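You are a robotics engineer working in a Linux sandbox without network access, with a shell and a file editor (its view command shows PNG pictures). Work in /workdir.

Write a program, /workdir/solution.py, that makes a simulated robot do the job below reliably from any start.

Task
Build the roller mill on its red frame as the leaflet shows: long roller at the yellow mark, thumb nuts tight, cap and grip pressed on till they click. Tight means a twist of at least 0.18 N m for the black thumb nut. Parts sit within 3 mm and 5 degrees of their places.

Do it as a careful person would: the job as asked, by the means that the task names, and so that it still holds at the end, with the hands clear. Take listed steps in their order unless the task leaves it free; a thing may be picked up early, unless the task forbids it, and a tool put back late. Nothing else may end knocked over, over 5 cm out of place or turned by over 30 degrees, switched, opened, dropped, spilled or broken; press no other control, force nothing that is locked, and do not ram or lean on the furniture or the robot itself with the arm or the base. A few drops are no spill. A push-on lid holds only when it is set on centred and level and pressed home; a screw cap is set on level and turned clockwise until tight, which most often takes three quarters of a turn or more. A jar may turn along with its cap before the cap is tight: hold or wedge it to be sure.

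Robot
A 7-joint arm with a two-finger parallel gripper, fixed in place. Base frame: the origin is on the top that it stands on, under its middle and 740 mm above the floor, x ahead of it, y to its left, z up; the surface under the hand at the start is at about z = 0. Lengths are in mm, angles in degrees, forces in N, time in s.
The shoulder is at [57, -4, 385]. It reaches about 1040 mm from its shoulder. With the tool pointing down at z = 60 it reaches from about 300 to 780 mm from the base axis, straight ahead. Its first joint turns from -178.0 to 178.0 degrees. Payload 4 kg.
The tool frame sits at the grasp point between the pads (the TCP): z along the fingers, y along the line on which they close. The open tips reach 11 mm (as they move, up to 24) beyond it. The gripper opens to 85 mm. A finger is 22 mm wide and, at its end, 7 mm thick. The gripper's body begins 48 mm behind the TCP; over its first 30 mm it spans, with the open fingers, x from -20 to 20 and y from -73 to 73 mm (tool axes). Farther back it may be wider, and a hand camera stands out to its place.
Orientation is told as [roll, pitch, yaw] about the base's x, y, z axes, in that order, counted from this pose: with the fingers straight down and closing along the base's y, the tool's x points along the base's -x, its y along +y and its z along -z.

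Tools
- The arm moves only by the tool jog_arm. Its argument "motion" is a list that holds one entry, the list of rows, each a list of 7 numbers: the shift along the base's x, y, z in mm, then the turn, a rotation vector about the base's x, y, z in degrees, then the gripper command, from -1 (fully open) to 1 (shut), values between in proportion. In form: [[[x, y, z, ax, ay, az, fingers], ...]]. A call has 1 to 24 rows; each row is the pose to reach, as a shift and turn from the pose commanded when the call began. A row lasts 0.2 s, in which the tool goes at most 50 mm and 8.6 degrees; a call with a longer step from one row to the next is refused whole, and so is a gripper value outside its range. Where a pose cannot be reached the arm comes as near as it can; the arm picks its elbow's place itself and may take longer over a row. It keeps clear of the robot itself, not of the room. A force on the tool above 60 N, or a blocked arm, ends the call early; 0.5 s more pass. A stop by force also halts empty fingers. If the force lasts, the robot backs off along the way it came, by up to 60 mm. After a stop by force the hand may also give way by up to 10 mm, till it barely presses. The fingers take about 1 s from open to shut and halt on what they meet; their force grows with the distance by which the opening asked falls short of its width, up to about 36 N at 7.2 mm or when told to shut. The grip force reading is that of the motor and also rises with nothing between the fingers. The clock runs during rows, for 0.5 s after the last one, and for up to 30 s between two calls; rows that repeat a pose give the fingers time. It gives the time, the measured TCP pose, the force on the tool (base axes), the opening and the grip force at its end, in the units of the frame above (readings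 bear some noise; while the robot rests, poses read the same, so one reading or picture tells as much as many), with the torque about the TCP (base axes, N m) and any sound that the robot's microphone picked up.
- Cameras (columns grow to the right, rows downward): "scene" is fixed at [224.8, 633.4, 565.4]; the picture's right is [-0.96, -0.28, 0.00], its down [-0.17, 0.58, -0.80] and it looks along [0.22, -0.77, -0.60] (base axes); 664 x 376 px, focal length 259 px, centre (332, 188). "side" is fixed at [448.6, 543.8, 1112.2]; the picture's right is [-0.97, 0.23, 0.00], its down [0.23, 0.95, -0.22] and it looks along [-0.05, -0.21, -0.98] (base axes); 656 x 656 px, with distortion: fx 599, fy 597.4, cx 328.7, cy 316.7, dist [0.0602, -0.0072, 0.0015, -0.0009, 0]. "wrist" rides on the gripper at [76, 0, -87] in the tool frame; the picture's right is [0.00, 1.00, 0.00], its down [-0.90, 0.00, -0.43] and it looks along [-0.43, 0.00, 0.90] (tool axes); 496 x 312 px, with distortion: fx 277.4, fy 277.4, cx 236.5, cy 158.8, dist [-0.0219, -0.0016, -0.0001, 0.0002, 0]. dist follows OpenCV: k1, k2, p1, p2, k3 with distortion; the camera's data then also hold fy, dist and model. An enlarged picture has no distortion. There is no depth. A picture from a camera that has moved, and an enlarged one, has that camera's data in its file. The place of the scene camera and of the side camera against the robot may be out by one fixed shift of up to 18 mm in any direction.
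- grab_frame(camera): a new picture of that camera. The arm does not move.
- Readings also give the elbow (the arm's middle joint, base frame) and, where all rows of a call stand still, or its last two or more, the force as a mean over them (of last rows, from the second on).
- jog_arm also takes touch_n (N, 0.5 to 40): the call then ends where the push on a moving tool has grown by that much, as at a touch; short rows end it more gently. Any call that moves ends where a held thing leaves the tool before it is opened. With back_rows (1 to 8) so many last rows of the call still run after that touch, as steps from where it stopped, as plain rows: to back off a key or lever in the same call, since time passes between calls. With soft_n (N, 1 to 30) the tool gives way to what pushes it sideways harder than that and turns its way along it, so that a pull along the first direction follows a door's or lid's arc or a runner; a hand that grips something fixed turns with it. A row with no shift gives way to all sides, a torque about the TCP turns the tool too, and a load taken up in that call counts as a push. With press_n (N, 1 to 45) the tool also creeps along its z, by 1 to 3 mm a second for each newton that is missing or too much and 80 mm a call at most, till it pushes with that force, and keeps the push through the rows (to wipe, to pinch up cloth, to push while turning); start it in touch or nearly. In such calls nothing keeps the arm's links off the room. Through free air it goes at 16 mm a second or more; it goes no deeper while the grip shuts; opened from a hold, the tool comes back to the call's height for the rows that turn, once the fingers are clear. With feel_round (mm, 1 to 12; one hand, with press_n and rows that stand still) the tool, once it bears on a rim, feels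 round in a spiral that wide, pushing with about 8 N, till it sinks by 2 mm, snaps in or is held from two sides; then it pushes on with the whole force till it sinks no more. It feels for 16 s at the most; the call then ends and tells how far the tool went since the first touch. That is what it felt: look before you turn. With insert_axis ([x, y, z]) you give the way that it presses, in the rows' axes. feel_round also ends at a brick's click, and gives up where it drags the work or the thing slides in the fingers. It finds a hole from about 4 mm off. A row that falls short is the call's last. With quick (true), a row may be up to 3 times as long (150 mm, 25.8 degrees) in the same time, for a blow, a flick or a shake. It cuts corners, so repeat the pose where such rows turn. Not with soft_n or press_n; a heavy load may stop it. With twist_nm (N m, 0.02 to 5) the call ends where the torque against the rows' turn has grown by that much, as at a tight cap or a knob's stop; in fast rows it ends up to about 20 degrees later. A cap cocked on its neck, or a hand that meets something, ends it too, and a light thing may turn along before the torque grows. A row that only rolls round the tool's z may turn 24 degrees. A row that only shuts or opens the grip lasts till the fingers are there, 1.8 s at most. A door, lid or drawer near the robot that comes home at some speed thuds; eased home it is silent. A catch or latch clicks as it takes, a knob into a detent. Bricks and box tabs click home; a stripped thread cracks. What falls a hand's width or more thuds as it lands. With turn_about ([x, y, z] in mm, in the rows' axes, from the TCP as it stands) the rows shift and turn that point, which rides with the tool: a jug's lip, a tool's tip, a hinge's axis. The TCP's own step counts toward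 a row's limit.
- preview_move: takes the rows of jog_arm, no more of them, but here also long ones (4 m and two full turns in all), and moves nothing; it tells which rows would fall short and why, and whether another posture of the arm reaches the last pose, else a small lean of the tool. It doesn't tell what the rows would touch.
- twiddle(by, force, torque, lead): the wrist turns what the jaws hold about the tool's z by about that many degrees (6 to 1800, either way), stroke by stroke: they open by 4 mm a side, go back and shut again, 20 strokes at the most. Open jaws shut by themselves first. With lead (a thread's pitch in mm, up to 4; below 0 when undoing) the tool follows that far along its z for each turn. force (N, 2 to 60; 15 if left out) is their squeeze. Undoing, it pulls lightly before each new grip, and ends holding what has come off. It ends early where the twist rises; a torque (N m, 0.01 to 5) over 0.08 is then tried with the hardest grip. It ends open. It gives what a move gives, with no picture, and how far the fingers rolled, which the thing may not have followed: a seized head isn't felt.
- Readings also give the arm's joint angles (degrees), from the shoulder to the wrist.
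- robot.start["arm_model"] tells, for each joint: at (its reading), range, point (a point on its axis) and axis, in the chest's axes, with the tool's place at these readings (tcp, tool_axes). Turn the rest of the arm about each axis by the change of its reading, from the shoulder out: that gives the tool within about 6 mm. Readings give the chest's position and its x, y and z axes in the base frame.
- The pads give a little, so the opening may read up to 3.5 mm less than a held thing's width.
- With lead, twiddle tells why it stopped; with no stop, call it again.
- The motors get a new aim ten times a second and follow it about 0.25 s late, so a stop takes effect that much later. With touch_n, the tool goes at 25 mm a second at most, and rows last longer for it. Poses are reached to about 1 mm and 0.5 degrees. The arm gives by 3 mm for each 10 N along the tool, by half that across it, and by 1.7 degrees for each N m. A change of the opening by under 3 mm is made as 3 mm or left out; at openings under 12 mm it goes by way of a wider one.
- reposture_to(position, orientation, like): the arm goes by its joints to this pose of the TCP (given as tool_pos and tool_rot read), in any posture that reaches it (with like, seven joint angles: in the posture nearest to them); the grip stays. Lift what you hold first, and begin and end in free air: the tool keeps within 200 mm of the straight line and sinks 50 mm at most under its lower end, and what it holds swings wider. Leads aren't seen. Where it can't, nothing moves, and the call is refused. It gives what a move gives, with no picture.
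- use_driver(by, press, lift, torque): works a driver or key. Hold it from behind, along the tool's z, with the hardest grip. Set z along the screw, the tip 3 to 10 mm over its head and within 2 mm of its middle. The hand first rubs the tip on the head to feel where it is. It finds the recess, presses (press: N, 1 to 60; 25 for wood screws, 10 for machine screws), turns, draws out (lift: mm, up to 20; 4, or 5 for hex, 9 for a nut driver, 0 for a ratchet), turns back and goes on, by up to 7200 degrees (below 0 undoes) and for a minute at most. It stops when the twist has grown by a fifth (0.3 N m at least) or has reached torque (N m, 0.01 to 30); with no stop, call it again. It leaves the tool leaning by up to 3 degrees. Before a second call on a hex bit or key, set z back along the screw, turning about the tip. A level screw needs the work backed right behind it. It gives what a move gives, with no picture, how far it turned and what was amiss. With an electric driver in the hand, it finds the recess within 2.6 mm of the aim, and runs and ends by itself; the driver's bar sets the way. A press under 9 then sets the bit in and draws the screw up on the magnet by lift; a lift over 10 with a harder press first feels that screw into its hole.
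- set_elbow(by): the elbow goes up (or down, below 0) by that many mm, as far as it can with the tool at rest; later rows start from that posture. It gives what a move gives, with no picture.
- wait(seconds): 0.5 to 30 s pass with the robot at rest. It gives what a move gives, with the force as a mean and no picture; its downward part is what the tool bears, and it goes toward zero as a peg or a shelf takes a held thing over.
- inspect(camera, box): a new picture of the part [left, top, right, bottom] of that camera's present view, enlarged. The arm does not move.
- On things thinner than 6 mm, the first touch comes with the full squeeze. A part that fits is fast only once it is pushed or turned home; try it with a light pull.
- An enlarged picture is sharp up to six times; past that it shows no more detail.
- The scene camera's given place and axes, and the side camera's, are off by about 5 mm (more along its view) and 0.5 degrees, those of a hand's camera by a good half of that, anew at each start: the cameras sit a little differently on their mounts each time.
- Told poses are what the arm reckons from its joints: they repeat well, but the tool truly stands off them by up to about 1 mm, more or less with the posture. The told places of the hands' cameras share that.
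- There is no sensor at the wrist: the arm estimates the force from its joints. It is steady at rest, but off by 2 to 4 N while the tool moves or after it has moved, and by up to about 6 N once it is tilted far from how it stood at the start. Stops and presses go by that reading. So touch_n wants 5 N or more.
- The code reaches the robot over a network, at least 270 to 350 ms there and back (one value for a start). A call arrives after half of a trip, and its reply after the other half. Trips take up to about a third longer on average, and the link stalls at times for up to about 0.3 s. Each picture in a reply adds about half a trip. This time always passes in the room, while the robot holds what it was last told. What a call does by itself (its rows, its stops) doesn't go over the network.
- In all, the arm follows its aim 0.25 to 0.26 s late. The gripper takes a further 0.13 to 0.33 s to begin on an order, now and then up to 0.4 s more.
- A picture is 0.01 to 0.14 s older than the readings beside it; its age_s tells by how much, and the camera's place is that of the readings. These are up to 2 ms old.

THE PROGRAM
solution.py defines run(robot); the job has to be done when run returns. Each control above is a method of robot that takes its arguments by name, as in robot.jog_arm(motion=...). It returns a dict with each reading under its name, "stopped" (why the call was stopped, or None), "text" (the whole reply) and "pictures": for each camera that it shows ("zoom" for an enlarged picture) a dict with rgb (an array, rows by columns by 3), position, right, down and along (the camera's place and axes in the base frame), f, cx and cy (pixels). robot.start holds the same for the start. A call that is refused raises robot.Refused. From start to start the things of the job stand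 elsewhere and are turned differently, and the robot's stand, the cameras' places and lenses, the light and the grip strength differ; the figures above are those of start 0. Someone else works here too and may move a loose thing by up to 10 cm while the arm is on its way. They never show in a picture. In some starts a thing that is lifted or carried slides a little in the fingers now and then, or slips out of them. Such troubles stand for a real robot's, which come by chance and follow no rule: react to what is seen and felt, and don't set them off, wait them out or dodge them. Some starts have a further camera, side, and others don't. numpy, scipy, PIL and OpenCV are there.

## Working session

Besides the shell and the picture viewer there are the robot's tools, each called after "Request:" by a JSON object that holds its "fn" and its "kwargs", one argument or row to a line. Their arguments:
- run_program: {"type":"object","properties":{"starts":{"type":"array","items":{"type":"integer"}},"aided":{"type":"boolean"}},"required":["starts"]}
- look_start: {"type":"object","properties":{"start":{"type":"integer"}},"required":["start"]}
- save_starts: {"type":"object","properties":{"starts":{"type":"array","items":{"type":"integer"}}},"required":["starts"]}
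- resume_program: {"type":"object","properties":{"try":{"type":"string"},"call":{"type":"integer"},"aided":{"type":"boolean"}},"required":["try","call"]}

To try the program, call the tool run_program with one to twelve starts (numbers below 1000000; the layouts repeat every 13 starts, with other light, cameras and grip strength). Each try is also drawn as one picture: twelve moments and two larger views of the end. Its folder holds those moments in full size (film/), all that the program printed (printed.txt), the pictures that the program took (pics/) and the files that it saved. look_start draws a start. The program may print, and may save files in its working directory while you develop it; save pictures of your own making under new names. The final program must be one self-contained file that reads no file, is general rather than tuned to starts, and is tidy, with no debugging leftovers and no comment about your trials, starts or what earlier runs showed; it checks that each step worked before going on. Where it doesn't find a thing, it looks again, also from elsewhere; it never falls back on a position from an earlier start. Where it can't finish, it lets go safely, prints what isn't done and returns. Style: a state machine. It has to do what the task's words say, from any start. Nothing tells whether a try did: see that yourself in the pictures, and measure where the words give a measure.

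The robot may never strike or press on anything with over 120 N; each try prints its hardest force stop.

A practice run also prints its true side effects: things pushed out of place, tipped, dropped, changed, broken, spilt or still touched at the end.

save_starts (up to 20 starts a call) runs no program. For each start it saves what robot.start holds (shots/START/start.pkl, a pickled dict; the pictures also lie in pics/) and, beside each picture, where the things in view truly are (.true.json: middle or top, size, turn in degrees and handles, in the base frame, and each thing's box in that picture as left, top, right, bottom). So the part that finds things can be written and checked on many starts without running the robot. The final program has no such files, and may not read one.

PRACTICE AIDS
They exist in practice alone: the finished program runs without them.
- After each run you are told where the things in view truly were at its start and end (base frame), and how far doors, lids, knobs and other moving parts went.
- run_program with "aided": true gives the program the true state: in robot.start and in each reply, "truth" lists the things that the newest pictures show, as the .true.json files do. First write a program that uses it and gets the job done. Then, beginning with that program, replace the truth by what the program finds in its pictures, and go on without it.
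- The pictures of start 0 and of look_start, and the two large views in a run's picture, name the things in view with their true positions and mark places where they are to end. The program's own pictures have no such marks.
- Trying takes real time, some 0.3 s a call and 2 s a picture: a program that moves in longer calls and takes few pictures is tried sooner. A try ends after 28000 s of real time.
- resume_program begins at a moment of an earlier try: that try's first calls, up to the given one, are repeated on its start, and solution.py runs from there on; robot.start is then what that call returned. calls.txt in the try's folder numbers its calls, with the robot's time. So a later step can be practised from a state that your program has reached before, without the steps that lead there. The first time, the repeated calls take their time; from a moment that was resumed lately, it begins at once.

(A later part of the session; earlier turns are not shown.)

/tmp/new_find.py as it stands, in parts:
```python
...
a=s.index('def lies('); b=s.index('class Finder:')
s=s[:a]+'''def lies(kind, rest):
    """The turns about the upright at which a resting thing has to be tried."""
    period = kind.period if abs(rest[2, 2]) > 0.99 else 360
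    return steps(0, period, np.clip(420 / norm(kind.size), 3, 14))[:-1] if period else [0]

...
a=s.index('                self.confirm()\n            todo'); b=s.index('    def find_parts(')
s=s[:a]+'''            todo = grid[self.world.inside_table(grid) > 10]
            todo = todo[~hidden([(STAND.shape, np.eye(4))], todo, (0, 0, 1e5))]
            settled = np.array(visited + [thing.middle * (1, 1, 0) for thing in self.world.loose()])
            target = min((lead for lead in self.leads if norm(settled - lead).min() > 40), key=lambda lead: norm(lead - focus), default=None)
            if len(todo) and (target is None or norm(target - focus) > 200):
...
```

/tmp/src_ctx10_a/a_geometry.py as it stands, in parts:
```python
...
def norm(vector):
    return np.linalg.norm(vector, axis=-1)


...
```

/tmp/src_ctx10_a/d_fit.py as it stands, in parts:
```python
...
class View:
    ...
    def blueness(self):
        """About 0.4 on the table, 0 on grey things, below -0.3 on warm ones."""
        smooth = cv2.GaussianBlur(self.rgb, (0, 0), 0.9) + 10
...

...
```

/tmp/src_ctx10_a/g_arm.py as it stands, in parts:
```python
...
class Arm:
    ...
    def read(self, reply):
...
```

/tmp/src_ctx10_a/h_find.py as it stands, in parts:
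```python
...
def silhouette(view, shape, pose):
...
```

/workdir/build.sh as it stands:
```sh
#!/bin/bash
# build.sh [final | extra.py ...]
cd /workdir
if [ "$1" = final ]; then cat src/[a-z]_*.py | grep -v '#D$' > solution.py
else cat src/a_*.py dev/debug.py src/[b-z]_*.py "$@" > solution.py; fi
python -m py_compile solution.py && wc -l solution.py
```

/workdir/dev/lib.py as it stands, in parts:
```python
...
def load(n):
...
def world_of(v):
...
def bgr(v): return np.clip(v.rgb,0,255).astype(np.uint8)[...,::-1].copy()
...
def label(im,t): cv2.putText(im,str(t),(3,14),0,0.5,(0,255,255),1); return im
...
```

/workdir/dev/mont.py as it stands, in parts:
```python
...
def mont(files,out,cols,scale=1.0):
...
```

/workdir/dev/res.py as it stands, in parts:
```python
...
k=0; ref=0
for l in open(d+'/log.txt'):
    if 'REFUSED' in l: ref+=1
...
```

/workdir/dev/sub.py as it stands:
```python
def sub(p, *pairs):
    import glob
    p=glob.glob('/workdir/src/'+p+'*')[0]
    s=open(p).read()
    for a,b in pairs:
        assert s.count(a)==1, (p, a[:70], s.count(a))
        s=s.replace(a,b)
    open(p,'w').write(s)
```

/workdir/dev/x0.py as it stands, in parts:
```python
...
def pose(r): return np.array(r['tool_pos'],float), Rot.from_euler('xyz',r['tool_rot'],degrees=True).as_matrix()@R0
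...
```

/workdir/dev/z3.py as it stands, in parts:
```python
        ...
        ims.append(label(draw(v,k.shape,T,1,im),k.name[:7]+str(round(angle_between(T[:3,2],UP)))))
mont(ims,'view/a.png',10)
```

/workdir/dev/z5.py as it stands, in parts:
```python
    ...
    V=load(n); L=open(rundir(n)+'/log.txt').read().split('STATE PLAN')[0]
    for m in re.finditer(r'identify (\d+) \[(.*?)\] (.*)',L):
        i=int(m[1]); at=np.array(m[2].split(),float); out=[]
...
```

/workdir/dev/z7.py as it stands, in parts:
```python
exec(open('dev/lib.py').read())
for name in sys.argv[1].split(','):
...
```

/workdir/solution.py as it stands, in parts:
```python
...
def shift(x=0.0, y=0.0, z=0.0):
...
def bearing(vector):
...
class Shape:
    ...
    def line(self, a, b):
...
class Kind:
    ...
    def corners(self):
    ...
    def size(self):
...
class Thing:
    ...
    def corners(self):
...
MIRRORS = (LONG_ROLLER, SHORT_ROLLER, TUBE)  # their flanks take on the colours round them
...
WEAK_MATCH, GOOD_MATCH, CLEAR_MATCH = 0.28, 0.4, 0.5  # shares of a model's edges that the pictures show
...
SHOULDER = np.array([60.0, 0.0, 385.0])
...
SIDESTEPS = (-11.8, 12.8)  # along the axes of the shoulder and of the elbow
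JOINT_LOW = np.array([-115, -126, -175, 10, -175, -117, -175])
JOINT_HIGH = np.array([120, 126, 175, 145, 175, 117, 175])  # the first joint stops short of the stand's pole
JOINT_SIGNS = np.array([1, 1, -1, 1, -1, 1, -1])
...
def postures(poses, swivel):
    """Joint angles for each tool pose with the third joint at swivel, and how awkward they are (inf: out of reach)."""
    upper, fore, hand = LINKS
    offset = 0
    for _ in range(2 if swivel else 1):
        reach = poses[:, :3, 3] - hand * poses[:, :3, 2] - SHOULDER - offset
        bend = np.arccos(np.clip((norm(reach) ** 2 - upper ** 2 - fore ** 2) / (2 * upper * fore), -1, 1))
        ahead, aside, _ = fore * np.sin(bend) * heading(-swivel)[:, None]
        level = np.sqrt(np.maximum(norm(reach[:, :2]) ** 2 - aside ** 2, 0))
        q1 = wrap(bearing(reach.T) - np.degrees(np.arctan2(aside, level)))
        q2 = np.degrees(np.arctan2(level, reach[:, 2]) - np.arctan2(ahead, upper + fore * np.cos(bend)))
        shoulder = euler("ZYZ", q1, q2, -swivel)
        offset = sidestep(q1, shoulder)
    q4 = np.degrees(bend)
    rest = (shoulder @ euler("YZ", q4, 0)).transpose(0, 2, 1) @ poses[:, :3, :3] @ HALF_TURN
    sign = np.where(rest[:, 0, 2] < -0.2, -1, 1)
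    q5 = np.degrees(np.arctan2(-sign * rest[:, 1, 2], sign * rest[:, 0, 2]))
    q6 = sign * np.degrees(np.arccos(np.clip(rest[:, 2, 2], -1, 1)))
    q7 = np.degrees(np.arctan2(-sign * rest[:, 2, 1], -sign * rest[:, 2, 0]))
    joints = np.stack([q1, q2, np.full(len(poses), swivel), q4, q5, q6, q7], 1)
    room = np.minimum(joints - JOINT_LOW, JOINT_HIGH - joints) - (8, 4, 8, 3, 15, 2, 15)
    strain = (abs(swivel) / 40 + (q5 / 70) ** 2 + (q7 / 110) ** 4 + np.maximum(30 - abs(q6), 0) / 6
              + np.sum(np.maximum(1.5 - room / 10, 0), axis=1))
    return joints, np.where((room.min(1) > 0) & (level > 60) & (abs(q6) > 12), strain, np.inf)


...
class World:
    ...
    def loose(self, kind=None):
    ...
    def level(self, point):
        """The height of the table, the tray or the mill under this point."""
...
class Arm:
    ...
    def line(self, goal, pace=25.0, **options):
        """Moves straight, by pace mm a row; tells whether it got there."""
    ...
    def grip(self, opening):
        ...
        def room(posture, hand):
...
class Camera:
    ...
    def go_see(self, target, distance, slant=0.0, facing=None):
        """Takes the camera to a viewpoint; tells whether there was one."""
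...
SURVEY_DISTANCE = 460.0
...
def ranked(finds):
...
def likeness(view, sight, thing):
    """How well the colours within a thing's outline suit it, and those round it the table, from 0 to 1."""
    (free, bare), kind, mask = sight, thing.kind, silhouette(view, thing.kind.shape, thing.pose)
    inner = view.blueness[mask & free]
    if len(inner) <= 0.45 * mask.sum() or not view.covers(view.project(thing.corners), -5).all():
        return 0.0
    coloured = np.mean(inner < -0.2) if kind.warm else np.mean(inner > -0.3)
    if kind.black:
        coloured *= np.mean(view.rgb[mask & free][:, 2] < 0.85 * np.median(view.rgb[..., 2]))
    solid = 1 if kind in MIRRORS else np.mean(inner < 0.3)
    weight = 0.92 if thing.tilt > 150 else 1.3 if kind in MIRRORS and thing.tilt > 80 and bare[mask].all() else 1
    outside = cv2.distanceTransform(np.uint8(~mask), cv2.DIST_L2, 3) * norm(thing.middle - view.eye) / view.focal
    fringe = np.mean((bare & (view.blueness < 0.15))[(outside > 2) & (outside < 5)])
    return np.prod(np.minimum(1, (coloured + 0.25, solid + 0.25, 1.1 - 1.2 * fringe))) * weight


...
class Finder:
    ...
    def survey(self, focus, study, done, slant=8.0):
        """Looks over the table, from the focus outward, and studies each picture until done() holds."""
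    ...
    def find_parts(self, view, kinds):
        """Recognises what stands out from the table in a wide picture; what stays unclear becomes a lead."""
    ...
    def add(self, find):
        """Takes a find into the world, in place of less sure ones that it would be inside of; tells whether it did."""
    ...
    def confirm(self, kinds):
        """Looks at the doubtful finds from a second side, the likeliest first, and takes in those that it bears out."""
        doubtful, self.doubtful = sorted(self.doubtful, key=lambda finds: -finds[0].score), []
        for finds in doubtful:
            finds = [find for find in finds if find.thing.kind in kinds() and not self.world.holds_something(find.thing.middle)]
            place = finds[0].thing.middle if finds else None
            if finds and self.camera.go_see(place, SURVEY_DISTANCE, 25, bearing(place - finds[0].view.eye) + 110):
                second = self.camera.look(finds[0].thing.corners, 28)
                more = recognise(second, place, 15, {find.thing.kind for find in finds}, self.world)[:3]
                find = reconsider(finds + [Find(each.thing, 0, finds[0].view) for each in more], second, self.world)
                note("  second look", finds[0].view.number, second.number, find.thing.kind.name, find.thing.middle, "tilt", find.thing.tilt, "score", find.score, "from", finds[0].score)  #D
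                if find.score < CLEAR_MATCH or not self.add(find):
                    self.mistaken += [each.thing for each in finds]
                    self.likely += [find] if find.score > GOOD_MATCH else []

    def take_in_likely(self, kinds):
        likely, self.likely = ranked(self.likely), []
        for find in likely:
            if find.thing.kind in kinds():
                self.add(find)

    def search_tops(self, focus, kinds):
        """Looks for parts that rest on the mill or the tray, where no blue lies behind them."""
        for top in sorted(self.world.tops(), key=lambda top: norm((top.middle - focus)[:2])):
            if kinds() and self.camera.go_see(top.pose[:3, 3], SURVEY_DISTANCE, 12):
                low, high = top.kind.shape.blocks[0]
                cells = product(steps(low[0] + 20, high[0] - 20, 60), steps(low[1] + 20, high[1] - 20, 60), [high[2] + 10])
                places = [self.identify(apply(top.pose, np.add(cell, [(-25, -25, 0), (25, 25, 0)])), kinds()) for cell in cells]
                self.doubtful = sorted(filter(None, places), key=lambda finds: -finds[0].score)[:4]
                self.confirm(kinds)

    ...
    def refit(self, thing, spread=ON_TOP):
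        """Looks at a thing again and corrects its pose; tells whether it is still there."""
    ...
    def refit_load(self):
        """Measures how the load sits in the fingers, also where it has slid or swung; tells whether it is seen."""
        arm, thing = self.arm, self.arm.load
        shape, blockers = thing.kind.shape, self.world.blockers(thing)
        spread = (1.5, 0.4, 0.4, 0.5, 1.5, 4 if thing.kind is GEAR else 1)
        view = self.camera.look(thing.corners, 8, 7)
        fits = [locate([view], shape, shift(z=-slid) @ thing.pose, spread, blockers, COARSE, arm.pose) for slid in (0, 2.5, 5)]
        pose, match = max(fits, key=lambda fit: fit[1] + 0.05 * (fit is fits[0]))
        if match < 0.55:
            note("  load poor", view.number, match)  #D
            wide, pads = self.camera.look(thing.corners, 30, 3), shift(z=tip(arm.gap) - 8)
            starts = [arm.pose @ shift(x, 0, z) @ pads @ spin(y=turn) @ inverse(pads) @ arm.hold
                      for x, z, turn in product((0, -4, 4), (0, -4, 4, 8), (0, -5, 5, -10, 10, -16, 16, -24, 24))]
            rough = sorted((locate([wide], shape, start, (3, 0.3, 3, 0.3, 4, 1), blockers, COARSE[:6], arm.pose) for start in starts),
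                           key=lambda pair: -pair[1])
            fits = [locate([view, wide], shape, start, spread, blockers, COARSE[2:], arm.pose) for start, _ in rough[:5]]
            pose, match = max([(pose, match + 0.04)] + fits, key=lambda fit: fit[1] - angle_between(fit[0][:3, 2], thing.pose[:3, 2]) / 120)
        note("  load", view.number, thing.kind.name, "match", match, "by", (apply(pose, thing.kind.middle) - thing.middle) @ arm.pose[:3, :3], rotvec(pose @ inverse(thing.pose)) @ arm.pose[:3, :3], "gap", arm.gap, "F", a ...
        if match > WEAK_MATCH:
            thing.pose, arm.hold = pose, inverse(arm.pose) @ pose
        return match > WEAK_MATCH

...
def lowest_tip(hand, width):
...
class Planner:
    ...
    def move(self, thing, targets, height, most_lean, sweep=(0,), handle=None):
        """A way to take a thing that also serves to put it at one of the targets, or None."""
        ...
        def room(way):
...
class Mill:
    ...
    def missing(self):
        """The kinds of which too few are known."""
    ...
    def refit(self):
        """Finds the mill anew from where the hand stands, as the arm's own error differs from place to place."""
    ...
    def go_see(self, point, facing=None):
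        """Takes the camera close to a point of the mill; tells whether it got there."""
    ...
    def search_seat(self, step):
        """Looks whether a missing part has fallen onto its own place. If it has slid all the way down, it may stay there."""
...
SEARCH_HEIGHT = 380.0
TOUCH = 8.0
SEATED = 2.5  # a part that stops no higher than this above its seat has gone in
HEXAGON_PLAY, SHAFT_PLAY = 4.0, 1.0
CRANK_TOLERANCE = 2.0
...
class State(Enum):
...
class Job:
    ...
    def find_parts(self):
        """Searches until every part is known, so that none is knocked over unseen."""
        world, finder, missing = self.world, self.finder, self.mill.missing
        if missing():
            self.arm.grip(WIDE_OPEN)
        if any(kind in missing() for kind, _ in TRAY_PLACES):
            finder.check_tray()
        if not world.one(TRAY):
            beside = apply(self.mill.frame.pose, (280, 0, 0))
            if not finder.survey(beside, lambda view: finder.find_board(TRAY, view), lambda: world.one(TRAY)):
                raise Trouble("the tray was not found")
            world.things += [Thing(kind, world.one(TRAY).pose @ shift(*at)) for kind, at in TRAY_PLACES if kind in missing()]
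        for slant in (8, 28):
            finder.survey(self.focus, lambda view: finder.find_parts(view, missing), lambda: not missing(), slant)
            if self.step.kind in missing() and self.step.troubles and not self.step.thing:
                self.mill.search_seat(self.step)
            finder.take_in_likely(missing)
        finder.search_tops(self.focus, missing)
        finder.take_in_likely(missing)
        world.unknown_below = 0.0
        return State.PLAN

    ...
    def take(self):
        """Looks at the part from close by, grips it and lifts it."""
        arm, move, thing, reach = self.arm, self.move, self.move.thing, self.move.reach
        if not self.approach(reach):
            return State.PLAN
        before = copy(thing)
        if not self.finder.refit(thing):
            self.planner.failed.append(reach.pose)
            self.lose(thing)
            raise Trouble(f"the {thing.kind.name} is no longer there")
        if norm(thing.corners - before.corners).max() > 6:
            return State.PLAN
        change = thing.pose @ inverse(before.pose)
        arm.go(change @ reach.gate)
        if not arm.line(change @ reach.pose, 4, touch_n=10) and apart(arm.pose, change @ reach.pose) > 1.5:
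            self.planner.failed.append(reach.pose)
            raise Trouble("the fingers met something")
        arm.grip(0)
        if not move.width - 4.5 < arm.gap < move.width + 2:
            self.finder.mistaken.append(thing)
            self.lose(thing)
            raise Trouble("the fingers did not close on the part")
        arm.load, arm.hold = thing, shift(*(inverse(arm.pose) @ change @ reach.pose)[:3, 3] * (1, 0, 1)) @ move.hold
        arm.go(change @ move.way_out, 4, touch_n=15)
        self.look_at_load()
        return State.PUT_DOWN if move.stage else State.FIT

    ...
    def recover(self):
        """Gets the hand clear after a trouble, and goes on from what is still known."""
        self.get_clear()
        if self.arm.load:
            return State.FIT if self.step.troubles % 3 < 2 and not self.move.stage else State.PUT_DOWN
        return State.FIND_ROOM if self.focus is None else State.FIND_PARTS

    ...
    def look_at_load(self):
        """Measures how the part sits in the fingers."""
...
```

```bash
cd /workdir; cat src/d_*
```

```text
# ---------------------------------------------------------------- pictures and edge fitting

COARSE = (8, 6, 4, 3, 2, 1.5, 1.2, 1, 1)  # how far from a model's edges, in pixels, those of a picture are sought in turn
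WEAK_MATCH, GOOD_MATCH, CLEAR_MATCH = 0.28, 0.4, 0.5  # shares of a model's edges that the pictures show


class View:
    """An undistorted picture and the pose of its camera (x right, y down, z along)."""

    def __init__(self, picture, told=None, correction=np.eye(4)):
        axes = np.array([picture["right"], picture["down"], picture["along"]]).T
        self.told = rigid(Rotation.from_matrix(axes).as_matrix(), picture["position"]) if told is None else told
        self.correct(correction)
        self.rgb = np.asarray(picture["rgb"], np.float32)
        self.focal, self.centre = picture["f"], np.array([picture["cx"], picture["cy"]]) - 0.5
        self.size = np.array(self.rgb.shape[1::-1])
        self.hand = []  # the fingers, where they are in the picture
        self.fields = {}

    def correct(self, correction):
        self.pose = self.told @ correction
        self.eye = self.pose[:3, 3]
        vars(self).pop("ground", None)

    def two_tone(self, mask):
        """The same view with a mask in place of its picture."""
        view = copy(self)
        view.rgb, view.fields = np.dstack([mask * np.float32(100) + 50] * 3), {}
        return view

    def pixels(self, in_camera):
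        return in_camera[:, :2] / np.maximum(in_camera[:, 2:], 1.0) * self.focal + self.centre

    def project(self, points):
        return self.pixels(apply(inverse(self.pose), np.atleast_2d(points)))

    def covers(self, pixels, border=3):
        return np.all((pixels > border) & (pixels < self.size - 1 - border), axis=-1)

    def on_level(self, pixels, z):
        """The points at this height that pixels show."""
        rays = (np.asarray(pixels) - self.centre) / self.focal @ self.pose[:3, :2].T + self.pose[:3, 2]
        return self.eye + rays * (z - self.eye[2]) / np.minimum(rays[..., 2:], -0.02)

    @cached_property
    def ground(self):
        """For each pixel, the point that it would show of a bare table."""
        return self.on_level(np.dstack(np.meshgrid(*map(np.arange, self.size))), 0.0)

    @cached_property
    def blueness(self):
        """About 0.4 on the table, 0 on grey things, below -0.3 on warm ones."""
        smooth = cv2.GaussianBlur(self.rgb, (0, 0), 0.9) + 10
        return np.log(smooth[..., 2] / smooth[..., 0])

    def covered(self, blockers, grow):
        """The pixels in which these things stand before the table."""
        ground = self.ground[::2, ::2]
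        coarse = hidden(blockers, ground.reshape(-1, 3), self.eye, grow).reshape(ground.shape[:2])
        return coarse.repeat(2, 0).repeat(2, 1)[:self.size[1], :self.size[0]]

    def field(self, blur):
        """The colour structure tensor (xx, yy, xy), in units of the picture's grain."""
        if blur not in self.fields:
            smooth = cv2.GaussianBlur(np.sqrt(self.rgb + 6), (0, 0), blur)
            gx, gy = cv2.Scharr(smooth, -1, 1, 0) / 32, cv2.Scharr(smooth, -1, 0, 1) / 32
            tensor = np.dstack([(gx * gx).sum(2), (gy * gy).sum(2), (gx * gy).sum(2)])
            grain = 6 * np.median(tensor[..., 0] + tensor[..., 1]) + (0.08 / blur) ** 2
            self.fields[blur] = (tensor / grain).astype(np.float32)
        return self.fields[blur]


def sample(image, pixels):
    pixels = np.atleast_3d(pixels.astype(np.float32)) if pixels.ndim == 3 else pixels.astype(np.float32)[:, None]
    return cv2.remap(image, pixels, None, cv2.INTER_LINEAR, borderMode=cv2.BORDER_CONSTANT)


def hidden(blockers, points, eye, grow=0.4):
    """Whether any of the (shape, pose) pairs lies between each point and the eye."""
    covered = np.zeros(len(points), bool)
    for shape, pose in blockers:
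        local, own_eye = apply(inverse(pose), points), apply(inverse(pose), eye)
        middle, radius = shape.ball
        rays = unit(local - own_eye)
        near = ~covered & (norm(np.cross(rays, middle - own_eye)) < radius + grow)
        if near.any():
            covered[near] = shape.hides(local[near], own_eye, grow)
    return covered


def seen_edges(view, shape, in_camera, blockers=()):
    """The shape's unhidden edge points, their pixels and their normals in the picture."""
    points, tangents = shape.edges(inverse(in_camera)[:3, 3])
    pixels = view.pixels(apply(in_camera, points))
    along = unit(view.pixels(apply(in_camera, points + 0.2 * tangents)) - pixels)
    free = view.covers(pixels)
    free[free] = ~hidden([*blockers, *view.hand], apply(view.pose @ in_camera, points[free]), view.eye)
    return points[free], pixels[free], along[free, ::-1] * (1, -1)


def edge_offsets(view, pixels, normals, reach):
    """How far along each normal the likeliest edge lies, and how clear it is (0 to 1)."""
    offsets = np.arange(-np.ceil(2 * reach) - 1, np.ceil(2 * reach) + 1.5, 1.0)
    tensor = sample(view.field(1.0), pixels[:, None] + offsets[:, None] * normals[:, None])
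    nx, ny = normals[:, :1], normals[:, 1:]
    across = np.maximum(tensor[..., 0] * nx * nx + tensor[..., 1] * ny * ny + 2 * tensor[..., 2] * nx * ny, 0)
    total = tensor[..., 0] + tensor[..., 1]
    strength = np.sqrt(across)
    before, here, after = strength[:, :-2], strength[:, 1:-1], strength[:, 2:]
    clear = (across / (total + 1) * (across / (total + 1e-6)) ** 3)[:, 1:-1] * ((here >= before) & (here > after))
    place = offsets[1:-1] + np.clip(0.5 * (before - after) / np.minimum(before - 2 * here + after, -1e-6), -0.5, 0.5)
    best = np.argmax(clear * (here + 1e-6) ** 0.25 * np.exp(-0.5 * (place / reach) ** 2), axis=1)
    rows = np.arange(len(pixels))
    return place[rows, best], clear[rows, best]


def adjust(terms, spread, reaches=COARSE[2:]):
    """Finds the parameters that lay models on their edges.

    A term is (view, shape, function from the parameters to the shape's pose in the camera, blockers);
    spread tells how far each parameter may lie from zero. Gives the parameters and each term's match.
    """
    spread = np.asarray(spread, float)
    values, matches = np.zeros(len(spread)), []
    for reach in reaches:
        normal, right, matches = np.diag(spread ** -2.0), -values * spread ** -2.0, []
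        for view, shape, place, blockers in terms:
            points, pixels, normals = seen_edges(view, shape, place(values), blockers)
            if len(points) < 8:
                matches.append(0.0)
                continue
            offsets, clear = edge_offsets(view, pixels, normals, reach)
            slopes = np.array([np.sum((view.pixels(apply(place(values + 0.01 * e), points)) - pixels) * normals, 1) / 0.01
                               for e in np.eye(len(spread))]).T
            weights = clear / (1 + (offsets / (0.7 * reach)) ** 2) ** 2 * min(1, 150 / len(points)) / reach ** 2
            normal += slopes.T @ (slopes * weights[:, None])
            right += slopes.T @ (offsets * weights)
            matches.append(float(np.mean(clear * np.exp(-0.5 * (offsets / 1.2) ** 2))))
        values = values + np.linalg.solve(normal, right)
    return values, matches


def locate(views, shape, pose, spread, blockers=(), reaches=COARSE[2:], axes=np.eye(4)):
    """Shifts and turns a pose, along these axes, till the shape fits the pictures. Gives it and its match.

    A spread of nine values also lets the later pictures be shifted against the first.
    """
    pivot = rigid(axes[:3, :3], apply(pose, shape.ball[0]))
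    from_pivot = inverse(pivot) @ pose

    def placer(view):
        to_view, later = inverse(view.pose) @ pivot, view is not views[0]
        return lambda values: to_view @ shift(*values[6:] * later) @ nudge(values[:6]) @ from_pivot

    values, matches = adjust([(view, shape, placer(view), blockers) for view in views], np.maximum(spread, 1e-3), reaches)
    return pivot @ nudge(values[:6]) @ from_pivot, float(np.mean(matches))


def best(fits):
    """Of pairs that end in a match, the one with the best."""
    return max(fits, key=lambda pair: pair[1], default=(None, 0.0))


def slide(view, shape, pose, reach, blockers=(), blur=1.6):
    """Slides the shape on its level by up to reach (mm) to where it fits best. Gives the score and the pose."""
    points, pixels, normals = seen_edges(view, shape, inverse(view.pose) @ pose, blockers)
    if len(pixels) < 12:
        return 0.0, pose
    every = max(1, len(pixels) // 160)
    pixels, normals = pixels[::every], normals[::every]
    stride = max(1, int(blur))
    span = int(min(reach * view.focal / norm(pose[:3, 3] - view.eye), 250) / stride) + 1
    tensor = view.field(blur)[::stride, ::stride]
    total = tensor[..., 0] + tensor[..., 1] + 2
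    cosine, sine = (np.pad(part / total, span + 1) for part in (tensor[..., 0] - tensor[..., 1], 2 * tensor[..., 2]))
    score = np.zeros((2 * span + 1, 2 * span + 1), np.float32)
    for (u, v), (nx, ny) in zip(np.rint(pixels / stride).astype(int) + 1, normals.astype(np.float32)):
        window = np.s_[v:v + 2 * span + 1, u:u + 2 * span + 1]
        score += (nx * nx - ny * ny) * cosine[window] + 2 * nx * ny * sine[window]
    v, u = np.unravel_index(np.argmax(score), score.shape)
    middle = apply(pose, points.mean(0))
    moved = view.on_level(view.project(middle)[0] + (np.array([u, v]) - span) * stride, middle[2])
    return float(score[v, u] / len(pixels)), shift(*(moved - middle)) @ pose


def locate_near(view, shape, pose, spread, blockers):
    """Locates a shape; where it does not fit well, also from where it slides to within a few millimetres."""
    fits = [locate([view], shape, pose, spread, blockers, COARSE[1:])]
    if fits[0][1] < CLEAR_MATCH:
        fits.append(locate([view], shape, slide(view, shape, pose, 4, blockers, 2.0)[1], spread, blockers, COARSE[1:]))
    return best(fits)


def triangulate(views, shape, pose, reaches, blockers):
    """Shifts a pose to where the rays meet on which two pictures show the shape. Gives the score and the pose."""
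    slid = [slide(view, shape, pose, reach, blockers, 2.0) for view, reach in zip(views, reaches)]
    rays = [unit(apply(there, shape.ball[0]) - view.eye) for view, (_, there) in zip(views, slid)]
    across = [np.eye(3) - np.outer(ray, ray) for ray in rays]
    middle = np.linalg.lstsq(sum(across), sum(each @ view.eye for each, view in zip(across, views)), rcond=None)[0]
    return sum(score for score, _ in slid), shift(*middle - apply(pose, shape.ball[0])) @ pose
```

```bash
cd /workdir; cat dev/lib.py | head -60; cat > dev/z9.py <<'E'
# lying mirrors that were taken in: colours inside, crops
exec(open('dev/lib.py').read())
import re,glob
ims=[]
for d in sorted(glob.glob('runs/03[2-7]_*')):
    n=d.split('/')[1]; L=open(d+'/log.txt').read().splitlines()
    hits=[(i,re.search(r'found (spacer tube|long roller|short roller) \[(.*?)\] ([\d.]+) ([\d.]+)',l)) for i,l in enumerate(L)]
    hits=[(i,m) for i,m in hits if m and float(m[3])>45]
    if not hits: continue
    V=load(n.replace('_start','_'))
    for i,m in hits:
        at=np.array(m[2].split(),float); vs=None
        for l in L[:i][::-1]:
            s=re.search(r'second look (\d+) (\d+) '+m[1]+r' \[(.*?)\]',l)
            if s and norm(np.array(s[3].split(),float)-at)<1: vs=(int(s[1]),int(s[2]));break
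            s=re.search(r'identify (\d+) \[(.*?)\]',l)
            if s and l is L[i-1]: vs=(int(s[1]),)*2;break
        if not vs: continue
        t=None
        for v in V[vs[1]:]:
            c=[x for x in world_of(v).things if x.kind.name==m[1] and norm(x.middle-at)<1]
            if c: t=c[0];break
        if t is None: continue
        out=[]
        for j in vs:
            v=V[j]; mask=silhouette(v,t.kind.shape,t.pose); inner=v.blueness[mask]
            ring=(cv2.dilate(np.uint8(mask),np.ones((25,25),np.uint8))>0)&~(cv2.dilate(np.uint8(mask),np.ones((7,7),np.uint8))>0)
            out.append((round(float(np.mean(inner<0.3)),2),round(float(np.median(inner)),2),round(float(np.median(v.blueness[ring])),2),round(float(inner.std()),2)))
            im=bgr(v).copy(); ys,xs=np.nonzero(mask); cx,cy=int(xs.mean()),int(ys.mean()); r=int(max(np.ptp(xs),np.ptp(ys))*0.7)+5
            cs,_=cv2.findContours(cv2.dilate(np.uint8(mask),np.ones((9,9),np.uint8)),cv2.RETR_EXTERNAL,cv2.CHAIN_APPROX_NONE); cv2.drawContours(im,cs,-1,(0,255,0),1)
            im=cv2.copyMakeBorder(im,r,r,r,r,0)[cy:cy+2*r,cx:cx+2*r]
            ims.append(label(cv2.resize(im,(150,150)),f"{len(ims)//2}"))
        print(len(ims)//2-1,n,m[1],at,m[3],m[4],out,flush=True)
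mont(ims,'view/a.png',8)
E
export OMP_NUM_THREADS=1; ./build.sh; python dev/z9.py
```

```text
import os,sys,glob,pickle
os.environ.setdefault('OMP_NUM_THREADS','1')
sys.path.insert(0,'/workdir/dev')
from mont import mont
_fs=sorted(glob.glob('/workdir/src/[a-z]_*.py'))
import dataclasses
for _f in _fs[:1]+['/workdir/dev/debug.py']+_fs[1:]: exec(compile(open(_f).read(),_f,'exec'))
def note(*a):
    if os.environ.get('V'): print(*[round(float(x),2) if isinstance(x,(float,np.floating)) else x for x in a])
def keep(*a): pass
KINDS={k.name:k for k in list(globals().values()) if isinstance(k,Kind)}
def rundir(n): return sorted(glob.glob(f"/workdir/runs/{int(str(n).split(chr(95))[0]):03d}_start{str(n).split(chr(95))[1] if chr(95) in str(n) else chr(42)}"))[0]
def load(n):
    out=[]
    with open(rundir(n)+'/views.pkl','rb') as f:
        while True:
            try: d=pickle.load(f)
            except EOFError: break
            t=d['told']
            v=View(dict(rgb=cv2.imdecode(d['png'],1),right=t[:3,0],down=t[:3,1],along=t[:3,2],position=t[:3,3],f=d['f'],cx=d['c'][0]+.5,cy=d['c'][1]+.5),None,inverse(t)@d['pose'])
            v.hand=[(fingers(round(d['gap'],1)),d['hand'])]; v.d=d; v.number=len(out); out.append(v)
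    return out
def world_of(v):
    w=World(); w.things=[Thing(KINDS[n],p,l) for n,p,l in v.d['state']]; w.unknown_below=v.d.get('below',290); w.add_table(v.d.get('table',np.array([[-263,-173,0],[829,-173,0],[829,420,0],[-263,420,0.]]))); return w
def bgr(v): return np.clip(v.rgb,0,255).astype(np.uint8)[...,::-1].copy()
def draw(view,shape,T,sc=1,im=None,col=(0,255,0),blockers=()):
    if im is None: im=cv2.resize(bgr(view),None,fx=sc,fy=sc,interpolation=cv2.INTER_CUBIC)
    _,px,_=seen_edges(view,shape,inverse(view.pose)@T,blockers)
    for u,v in px: cv2.circle(im,(int(((u+.5)*sc-.5)*16),int(((v+.5)*sc-.5)*16)),6,col,-1,cv2.LINE_AA,4)
    return im
def label(im,t): cv2.putText(im,str(t),(3,14),0,0.5,(0,255,255),1); return im

class FakeRobot:
    class Refused(Exception): pass
    def __init__(s,start): s.start=start
def fake(v,start=0):
    rb=FakeRobot(pickle.load(open(f'/workdir/shots/{start}/start.pkl','rb'))); w=world_of(v); arm=Arm(rb,w); cam=Camera(rb,arm)
    arm.pose=arm.aim=v.d['hand']; arm.gap=v.d['gap']; arm.joints=v.d.get('joints',postures(arm.pose[None],0)[0][0]); cam.correction=inverse(v.told)@v.pose
    return rb,w,arm,cam
2497 solution.py
0 032_start45 short roller [588.56  91.13  16.17] 90.0 0.49 [(0.98, -0.07, 0.21, 0.14), (0.98, -0.05, 0.26, 0.12)]
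1 032_start46 short roller [444.01 108.4   16.37] 90.0 0.54 [(0.96, -0.12, 0.36, 0.15), (0.93, -0.07, 0.21, 0.16)]
2 032_start46 short roller [459.64 120.51  16.32] 90.0 0.48 [(0.97, -0.11, 0.3, 0.14), (0.96, -0.08, 0.21, 0.14)]
3 032_start46 short roller [493.91 153.38  16.28] 90.0 0.53 [(0.97, -0.12, 0.29, 0.14), (0.99, -0.08, 0.22, 0.13)]
4 032_start46 spacer tube [595.94 139.91   7.88] 90.0 0.4 [(1.0, -0.1, 0.22, 0.13), (0.96, -0.07, 0.19, 0.16)]
5 032_start46 spacer tube [611.16 152.68   7.82] 90.0 0.6 [(0.99, -0.07, 0.25, 0.12), (1.0, -0.08, 0.29, 0.13)]
6 032_start46 spacer tube [607.46 152.03   7.82] 90.0 0.41 [(1.0, -0.07, 0.2, 0.11), (0.97, -0.01, 0.21, 0.18)]
7 032_start48 short roller [518.67  34.25  16.26] 90.0 0.45 [(0.96, 0.01, 0.3, 0.12), (0.94, 0.05, 0.37, 0.15)]
8 033_start54 short roller [313.39  88.02  16.34] 90.0 0.46 [(0.97, -0.08, 0.25, 0.15), (0.91, -0.04, 0.28, 0.18)]
9 037_start58 short roller [587.86  91.75  16.22] 90.0 0.65 [(1.0, -0.12, 0.16, 0.16), (1.0, -0.03, 0.23, 0.12)]
10 037_start59 short roller [431.73 110.56  16.36] 90.0 0.58 [(0.88, 0.03, 0.54, 0.15), (0.85, 0.07, 0.45, 0.15)]
11 037_start59 spacer tube [559.09 501.67   7.89] 90.0 0.52 [(0.0, 0.45, 0.36, 0.07), (0.0, 0.44, 0.44, 0.06)]
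12 037_start59 spacer tube [586.57 473.71   7.91] 90.0 0.41 [(0.12, 0.39, 0.38, 0.26), (0.01, 0.39, 0.37, 0.05)]
13 037_start59 spacer tube [631.09 409.21   7.89] 90.0 0.44 [(0.0, 0.45, 0.5, 0.03), (0.0, 0.43, 0.48, 0.03)]
14 037_start59 spacer tube [566.22 469.11   8.04] 90.0 0.46 [(0.1, 0.34, 0.35, 0.04), (0.01, 0.36, 0.39, 0.03)]
15 037_start59 spacer tube [718.93 313.96  28.87] 73.32 0.43 [(1.0, -0.02, -0.34, 0.19), (1.0, 0.0, -0.37, 0.19)]
16 037_start59 spacer tube [504.75 374.65   7.82] 90.0 0.74 [(0.95, 0.08, 0.47, 0.09), (0.95, 0.08, 0.47, 0.09)]
17 037_start60 long roller [363.88 394.14  16.15] 90.0 0.6 [(0.92, 0.08, 0.4, 0.12), (0.93, 0.07, 0.35, 0.12)]
18 037_start61 short roller [518.86  33.1   16.25] 90.0 0.59 [(0.87, 0.03, 0.39, 0.13), (0.88, 0.04, 0.43, 0.17)]
19 037_start61 short roller [566.43  87.04  16.3 ] 90.0 0.46 [(0.93, 0.02, 0.38, 0.13), (0.9, 0.01, 0.39, 0.16)]
```

View /workdir/view/a.png

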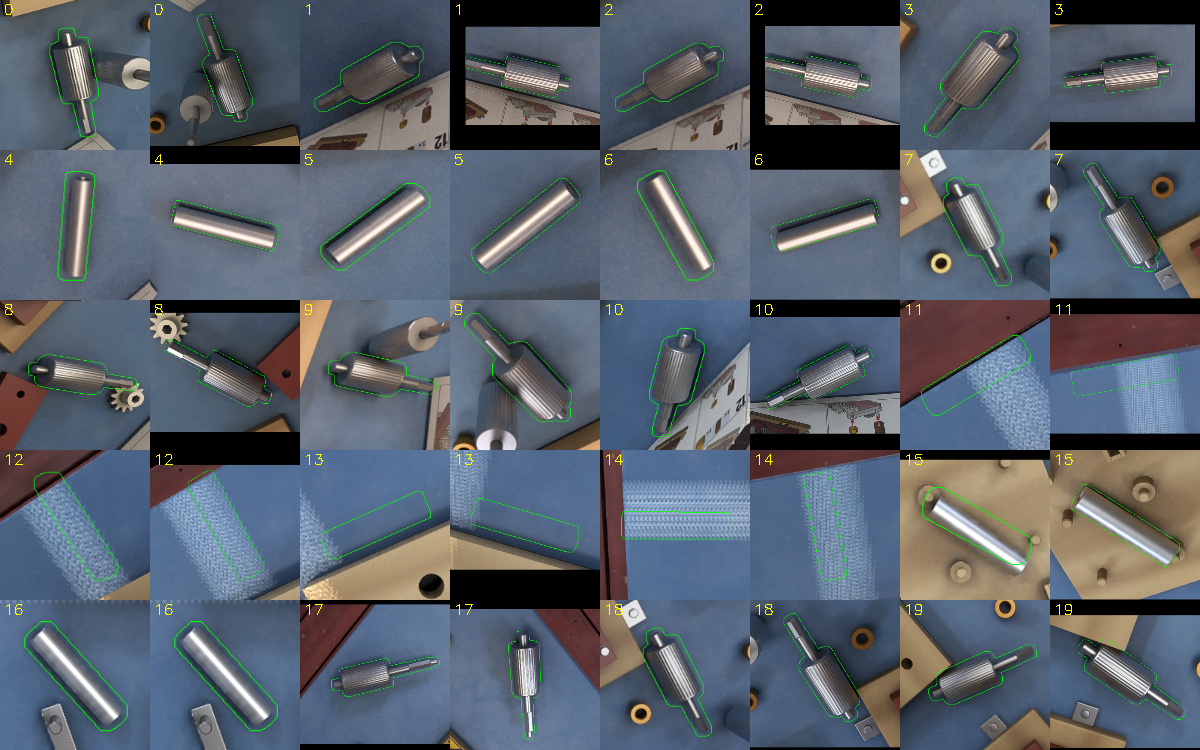

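```bash
cd /workdir; for f in runs/03[1-7]_*/log.txt; do grep -n "did not close" $f | while IFS=: read n rest; do echo "== $f $n"; sed -n "1,${n}p" $f | grep "  plan" | tail -1 | cut -c1-120; sed -n "$((n-4)),$((n-1))p" $f | cut -c1-130; done; done | head -120; sed -n 174,206p src/c_*
```

```text
== runs/031_start37/log.txt 680
[807]   plan bush [326.8  362.09   8.95] tilt 0.0 lean 0.0 direct Care(wary=6, room=0.8, air=18.0, drops=(0, 1))
[810]   refit 155 bush match 0.74 by [ 0.82 -0.07 -0.  ] [-0. -0.  0.]
[810]    read 1124.2 [327.2 362.   83. ] F [-3.  -1.7 -1.2] gap 34.8  
[811]    read 1127.7 [327.7 362.   35. ] F [-0.2  0.6 -0.5] gap 34.8  
[811]    read 1130.0 [327.7 362.   35.2] F [-0.4  0.4 -0.3] gap 0.0  
== runs/033_start53/log.txt 576
[678]   plan cheek panel [361.29 303.76  36.61] tilt 0.0 lean 0.0 direct Care(wary=6, room=0.8, air=18.0, drops=(0, 1))
[682]   refit 142 cheek panel match 0.33 by [0.31 0.04 0.  ] [-0.   -0.   -0.31]
[682]    read 1070.0 [361.6 304.2 119.3] F [ 1.4 -0.9  0.5] gap 63.2  
[683]    read 1073.4 [361.1 303.7  71.3] F [-0.8 -1.1  1. ] gap 63.2  
[684]    read 1076.5 [362.3 304.3  73.7] F [-1.  -1.5  7.2] gap 0.0  
== runs/033_start53/log.txt 1508
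[1954]   plan cheek panel [755.45 295.55  94.93] tilt 32.8 lean 46.73 direct Care(wary=0.0, room=0.8, air=18.0, drops=(0
[1957]   refit 419 cheek panel match 0.61 by [2.09 4.2  0.  ] [-0.   -0.    0.06]
[1957]    read 2992.6 [729.8 342.9 157.8] F [-0.8 -3.7 -0.8] gap 63.2  
[1958]    read 2996.0 [756.1 319.1 125.6] F [-1.2 -1.9  0.5] gap 63.2  
[1959]    read 2998.7 [756.2 319.  125.4] F [-1.5 -2.2  0.4] gap 0.0  
== runs/033_start54/log.txt 116
[196]   plan bush [475.54 316.38   8.98] tilt 0.0 lean 0.0 direct Care(wary=6, room=0.8, air=18.0, drops=(0, 1))
[201]   refit 48 bush match 0.73 by [ 0.68 -0.82 -0.  ] [ 0. -0.  0.]
[202]    read 203.6 [475.6 315.8  83.7] F [-0.4  0.4  0.4] gap 35.4  
[203]    read 207.0 [476.3 315.3  35.1] F [ 0.1 -1.6 -0.1] gap 35.4  
[203]    read 209.2 [476.2 315.2  35.2] F [ 0.2 -1.6 -0.1] gap 0.0  
== runs/036_start53/log.txt 49
[424]   plan cheek panel [311.86 349.12   2.65] tilt 90.0 lean 0.0 stage Care(wary=0.0, room=0.8, air=18.0, drops=(0, 1,
[433]   refit 6 cheek panel match 0.78 by [ 5.85 -0.63 -0.13] [ 0.   -0.    0.11]
[434]    read 1097.2 [318.5 348.8  67. ] F [-1.3 -0.5  0.3] gap 84.9  
[435]    read 1100.7 [317.8 348.6  18.4] F [-0.2 -0.2  0.6] gap 84.9  
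[438]    read 1104.5 [319.7 351.9  28.6] F [-2.3 -0.3 18.5] gap 0.0  
== runs/037_start59/log.txt 944
[1113]   plan spacer tube [548.99 501.7    7.89] tilt 90.0 lean 60.0 direct Care(wary=6, room=0.8, air=18.0, drops=(0, 1
[1116]   refit 212 spacer tube match 0.33 by [-4.87  0.05  0.  ] [-0.   -0.   -0.03]
[1116]    read 1489.2 [463.3 502.   50.3] F [ 3.3  3.  -0.6] gap 29.3  stops so far: 1
[1117]    read 1492.8 [509.8 501.2  23. ] F [2.  1.4 2. ] gap 29.3  stops so far: 1
[1118]    read 1495.0 [509.7 501.3  23.4] F [2.  1.4 2.1] gap 0.0  stops so far: 1
== runs/037_start59/log.txt 1786
[2399]   plan spacer tube [637.57 403.97   7.9 ] tilt 90.0 lean 0.0 stage Care(wary=6, room=0.8, air=18.0, drops=(0, 1, 
[2408]   refit 465 spacer tube match 0.42 by [ 0.34 -0.39  0.  ] [ 0.    0.   -0.01]
[2408]    read 3298.5 [637.4 403.8  67. ] F [ 1.7  1.6 -1.6] gap 85.1  stops so far: 1
[2409]    read 3301.9 [637.5 403.7  18.9] F [ 4.2  2.2 -0.8] gap 85.1  stops so far: 1
[2410]    read 3304.8 [638.7 404.9  23.8] F [2.6 1.4 5.7] gap 0.0  stops so far: 1
== runs/037_start63/log.txt 1290
[2260]   plan cheek panel [393.43 360.62   2.34] tilt 90.0 lean 0.0 stage Care(wary=6, room=0.8, air=18.0, drops=(0, 1, 
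[2271]   refit 360 cheek panel match 0.82 by [ 0.31 -1.06  0.01] [ 0.   -0.   -0.02]
[2271]    read 2633.2 [395.  372.4  71.5] F [ 1.2 -0.9  0.3] gap 63.2  
[2273]    read 2636.6 [394.6 372.1  23.7] F [ 0.3 -0.5  2.8] gap 63.2  
[2274]    read 2639.5 [395.8 374.4  28.5] F [-0.2 -1.4  9.5] gap 0.0  
def tip(gap):
    """How far the fingertips reach beyond the TCP."""
    return np.sqrt(57.15 ** 2 - (gap / 2 - 6.2) ** 2) - 32.75


@lru_cache(maxsize=None)
def fingers(gap):
    shape, inner, end = Shape(1.5), gap / 2, tip(gap)
    for side in (-1, 1):
        shape.solid(-11, 11, side * inner, side * (inner + 7), end - 38, end)
        shape.solid(-8, 8, side * (inner + 7), side * (inner + 13), end - 38, end - 6.5)
        shape.solid(-14, 14, side * (inner + 1), side * (inner + 20), -50, end - 38)
        shape.solid(-14, 14, side * (inner + 20), side * (inner + 33), -50, end - 43)
        shape.solid(-15, 15, side * (inner + 33), side * min(inner + 52, 76), -51, end - 54)
    return shape.solid(-20, 20, -26, 26, -51, -48)


@lru_cache(maxsize=None)
def hand_points(gap):
    return np.vstack([fingers(gap).skin, HAND_BODY.skin])


def pad_sides(gap):
    """The grey sides of the pads, which the hand camera sees in every picture."""
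    shape, end = Shape(1.0), tip(gap)
    for side in (-1, 1):
        for out in (1.85, 7.0):
            shape.line((11, side * (gap / 2 + out), end - 36), (11, side * (gap / 2 + out), end - 5))
        for z in (end - 36.95, end - 2.6):
            shape.trace(np.array([(11, side * (gap / 2 + out), z) for out in np.linspace(2.4, 6.4, 20)]), (0, 1, 0))
    return shape
```

```bash
cd /workdir; cp -r src /tmp/src_ctx11_a; cat > /tmp/e1.py <<'E'
exec(open('dev/sub.py').read())
sub('e_', ("JOINT_LOW = np.array([-115, -126,", "JOINT_LOW = np.array([-115, -22,"),
 ("# the first joint stops short of the stand's pole", "# the arm stops short of the stand's pole"),
 ("    return joints, np.where((room.min(1) > 0) & (level > 60) & (abs(q6) > 12), strain, np.inf)",
  "    clear_of_itself = (level > 60) & (norm(poses[:, :3, 3] - SHOULDER) > 160)\n    return joints, np.where((room.min(1) > 0) & clear_of_itself & (abs(q6) > 12), strain, np.inf)"))
sub('h_', ("solid = 1 if kind in MIRRORS else", "solid = 1 if kind in MIRRORS and thing.tilt < 45 else"),
 ("[find] if find.score > GOOD_MATCH else []", "[find] if find.score > WEAK_MATCH else []"),
 ("""    def take_in_likely(self, kinds):
        likely, self.likely = ranked(self.likely), []
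        for find in likely:
            if find.thing.kind in kinds():
                self.add(find)

    def search_tops(self, focus, kinds):""", """    def take_in_likely(self, kinds, least):
        likely, self.likely = ranked(self.likely), [find for find in self.likely if find.score <= least]
        for find in likely:
            if find.score > least and find.thing.kind in kinds():
                self.add(find)

    def forget_moved(self):
        \"\"\"Forgets the parts on the table that are no longer in their places, where a fallen one may lie instead.\"\"\"
        for thing in sorted(self.world.loose(), key=lambda thing: bearing(thing.middle)):
            if not self.world.level(thing.middle) and self.camera.go_see(thing.middle, SURVEY_DISTANCE, 12) and not self.refit(thing):
                self.world.things.remove(thing)

    def search_tops(self, focus, kinds, slant):"""),
 ("self.camera.go_see(top.pose[:3, 3], SURVEY_DISTANCE, 12)", "self.camera.go_see(top.pose[:3, 3], SURVEY_DISTANCE, slant)"),
 ("""                      for x, z, turn in product((0, -4, 4), (0, -4, 4, 8), (0, -5, 5, -10, 10, -16, 16, -24, 24))]
""", """                      for x, z, turn in product((0, -4, 4), (0, -4, 4, 8), (0, -5, 5, -10, 10, -16, 16, -24, 24))]
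            starts += [shift(z=-slid) @ thing.pose for slid in np.arange(12, 0.3 * thing.kind.size[2], 4)]
"""))
sub('l_', ("""        for slant in (8, 28):
            finder.survey(self.focus, lambda view: finder.find_parts(view, missing), lambda: not missing(), slant)
            if self.step.kind in missing() and self.step.troubles and not self.step.thing:
                self.mill.search_seat(self.step)
            finder.take_in_likely(missing)
        finder.search_tops(self.focus, missing)
        finder.take_in_likely(missing)
""", """        for slant, least in ((8, GOOD_MATCH), (28, WEAK_MATCH)):
            lost = self.step.troubles and not self.step.thing
            if lost and self.step.kind in missing() and least == WEAK_MATCH:
                finder.forget_moved()
            finder.survey(self.focus, lambda view: finder.find_parts(view, missing), lambda: not missing(), slant)
            if lost and self.step.kind in missing():
                self.mill.search_seat(self.step)
            finder.search_tops(self.focus, missing, slant)
            finder.take_in_likely(missing, least)
"""),
 ("""        arm.grip(0)
        if not move.width - 4.5 < arm.gap""", """        level = self.world.level(thing.middle)
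        if thing.corners[:, 2].max() < level + THIN:
            arm.line(shift(z=level - lowest_tip(arm.pose, move.width)) @ arm.aim, 1, touch_n=6)
        arm.grip(0)
        if not move.width - 4.5 < arm.gap"""),
 ("TOUCH = 8.0\n", "TOUCH = 8.0\nTHIN = 6.0  # what is thinner is taken with the fingertips right on the table\n"),
 ("""        if self.arm.load:
            return State.FIT if""", """        if self.arm.load:
            self.look_at_load()
            return State.FIT if"""))
E
python /tmp/e1.py; ./build.sh; grep -c "" solution.py; grep -n "TROUBLE" runs/032_*/log.txt | cut -c1-140
```

```text
2512 solution.py
2512
runs/032_start39/log.txt:134:[659] TROUBLE the part slipped out of the fingers
runs/032_start39/log.txt:299:[812] TROUBLE the cheek panel at the other side does not sit in its place
runs/032_start42/log.txt:625:[1023] TROUBLE the part slipped out of the fingers
runs/032_start42/log.txt:747:[1144] TROUBLE the part slipped out of the fingers
runs/032_start42/log.txt:946:[1470] TROUBLE there is no bush that the hand can take
runs/032_start42/log.txt:1150:[1798] TROUBLE there is no bush that the hand can take
runs/032_start42/log.txt:1588:[2446] TROUBLE the bush is no longer there
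runs/032_start42/log.txt:1781:[2723] TROUBLE the bush is no longer there
runs/032_start42/log.txt:1949:[2937] TROUBLE there is no bush that the hand can take
runs/032_start44/log.txt:215:[476] TROUBLE the cheek panel at the marked side does not sit in its place
runs/032_start44/log.txt:338:[609] TROUBLE the short roller is no longer there
runs/032_start44/log.txt:370:[643] TROUBLE the short roller is no longer there
runs/032_start44/log.txt:402:[668] TROUBLE the short roller is no longer there
runs/032_start44/log.txt:434:[697] TROUBLE the short roller is no longer there
runs/032_start44/log.txt:466:[724] TROUBLE the short roller is no longer there
runs/032_start44/log.txt:498:[756] TROUBLE the short roller is no longer there
runs/032_start44/log.txt:530:[784] TROUBLE the short roller is no longer there
runs/032_start44/log.txt:562:[811] TROUBLE the short roller is no longer there
runs/032_start44/log.txt:594:[843] TROUBLE the short roller is no longer there
runs/032_start44/log.txt:626:[874] TROUBLE the short roller is no longer there
runs/032_start44/log.txt:658:[901] TROUBLE the short roller is no longer there
runs/032_start44/log.txt:690:[928] TROUBLE the short roller is no longer there
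runs/032_start45/log.txt:217:[631] TROUBLE the bush is no longer there
runs/032_start46/log.txt:266:[665] TROUBLE the cheek panel at the marked side does not sit in its place
runs/032_start46/log.txt:351:[739] TROUBLE the cheek panel at the other side does not sit in its place
runs/032_start46/log.txt:442:[824] TROUBLE the part slipped out of the fingers
runs/032_start46/log.txt:485:[869] TROUBLE the part slipped out of the fingers
runs/032_start46/log.txt:969:[1467] TROUBLE the spacer tube is no longer there
runs/032_start46/log.txt:1168:[1732] TROUBLE there is no spacer tube that the hand can take
runs/032_start46/log.txt:1498:[2173] TROUBLE there is no spacer tube that the hand can take
runs/032_start46/log.txt:1901:[2674] TROUBLE there is no spacer tube that the hand can take
runs/032_start47/log.txt:257:[523] TROUBLE the part would not go in
runs/032_start47/log.txt:833:[1370] TROUBLE the part would not go in
runs/032_start48/log.txt:206:[694] TROUBLE the bush is no longer there
runs/032_start51/log.txt:565:[913] TROUBLE the bush is no longer there
```

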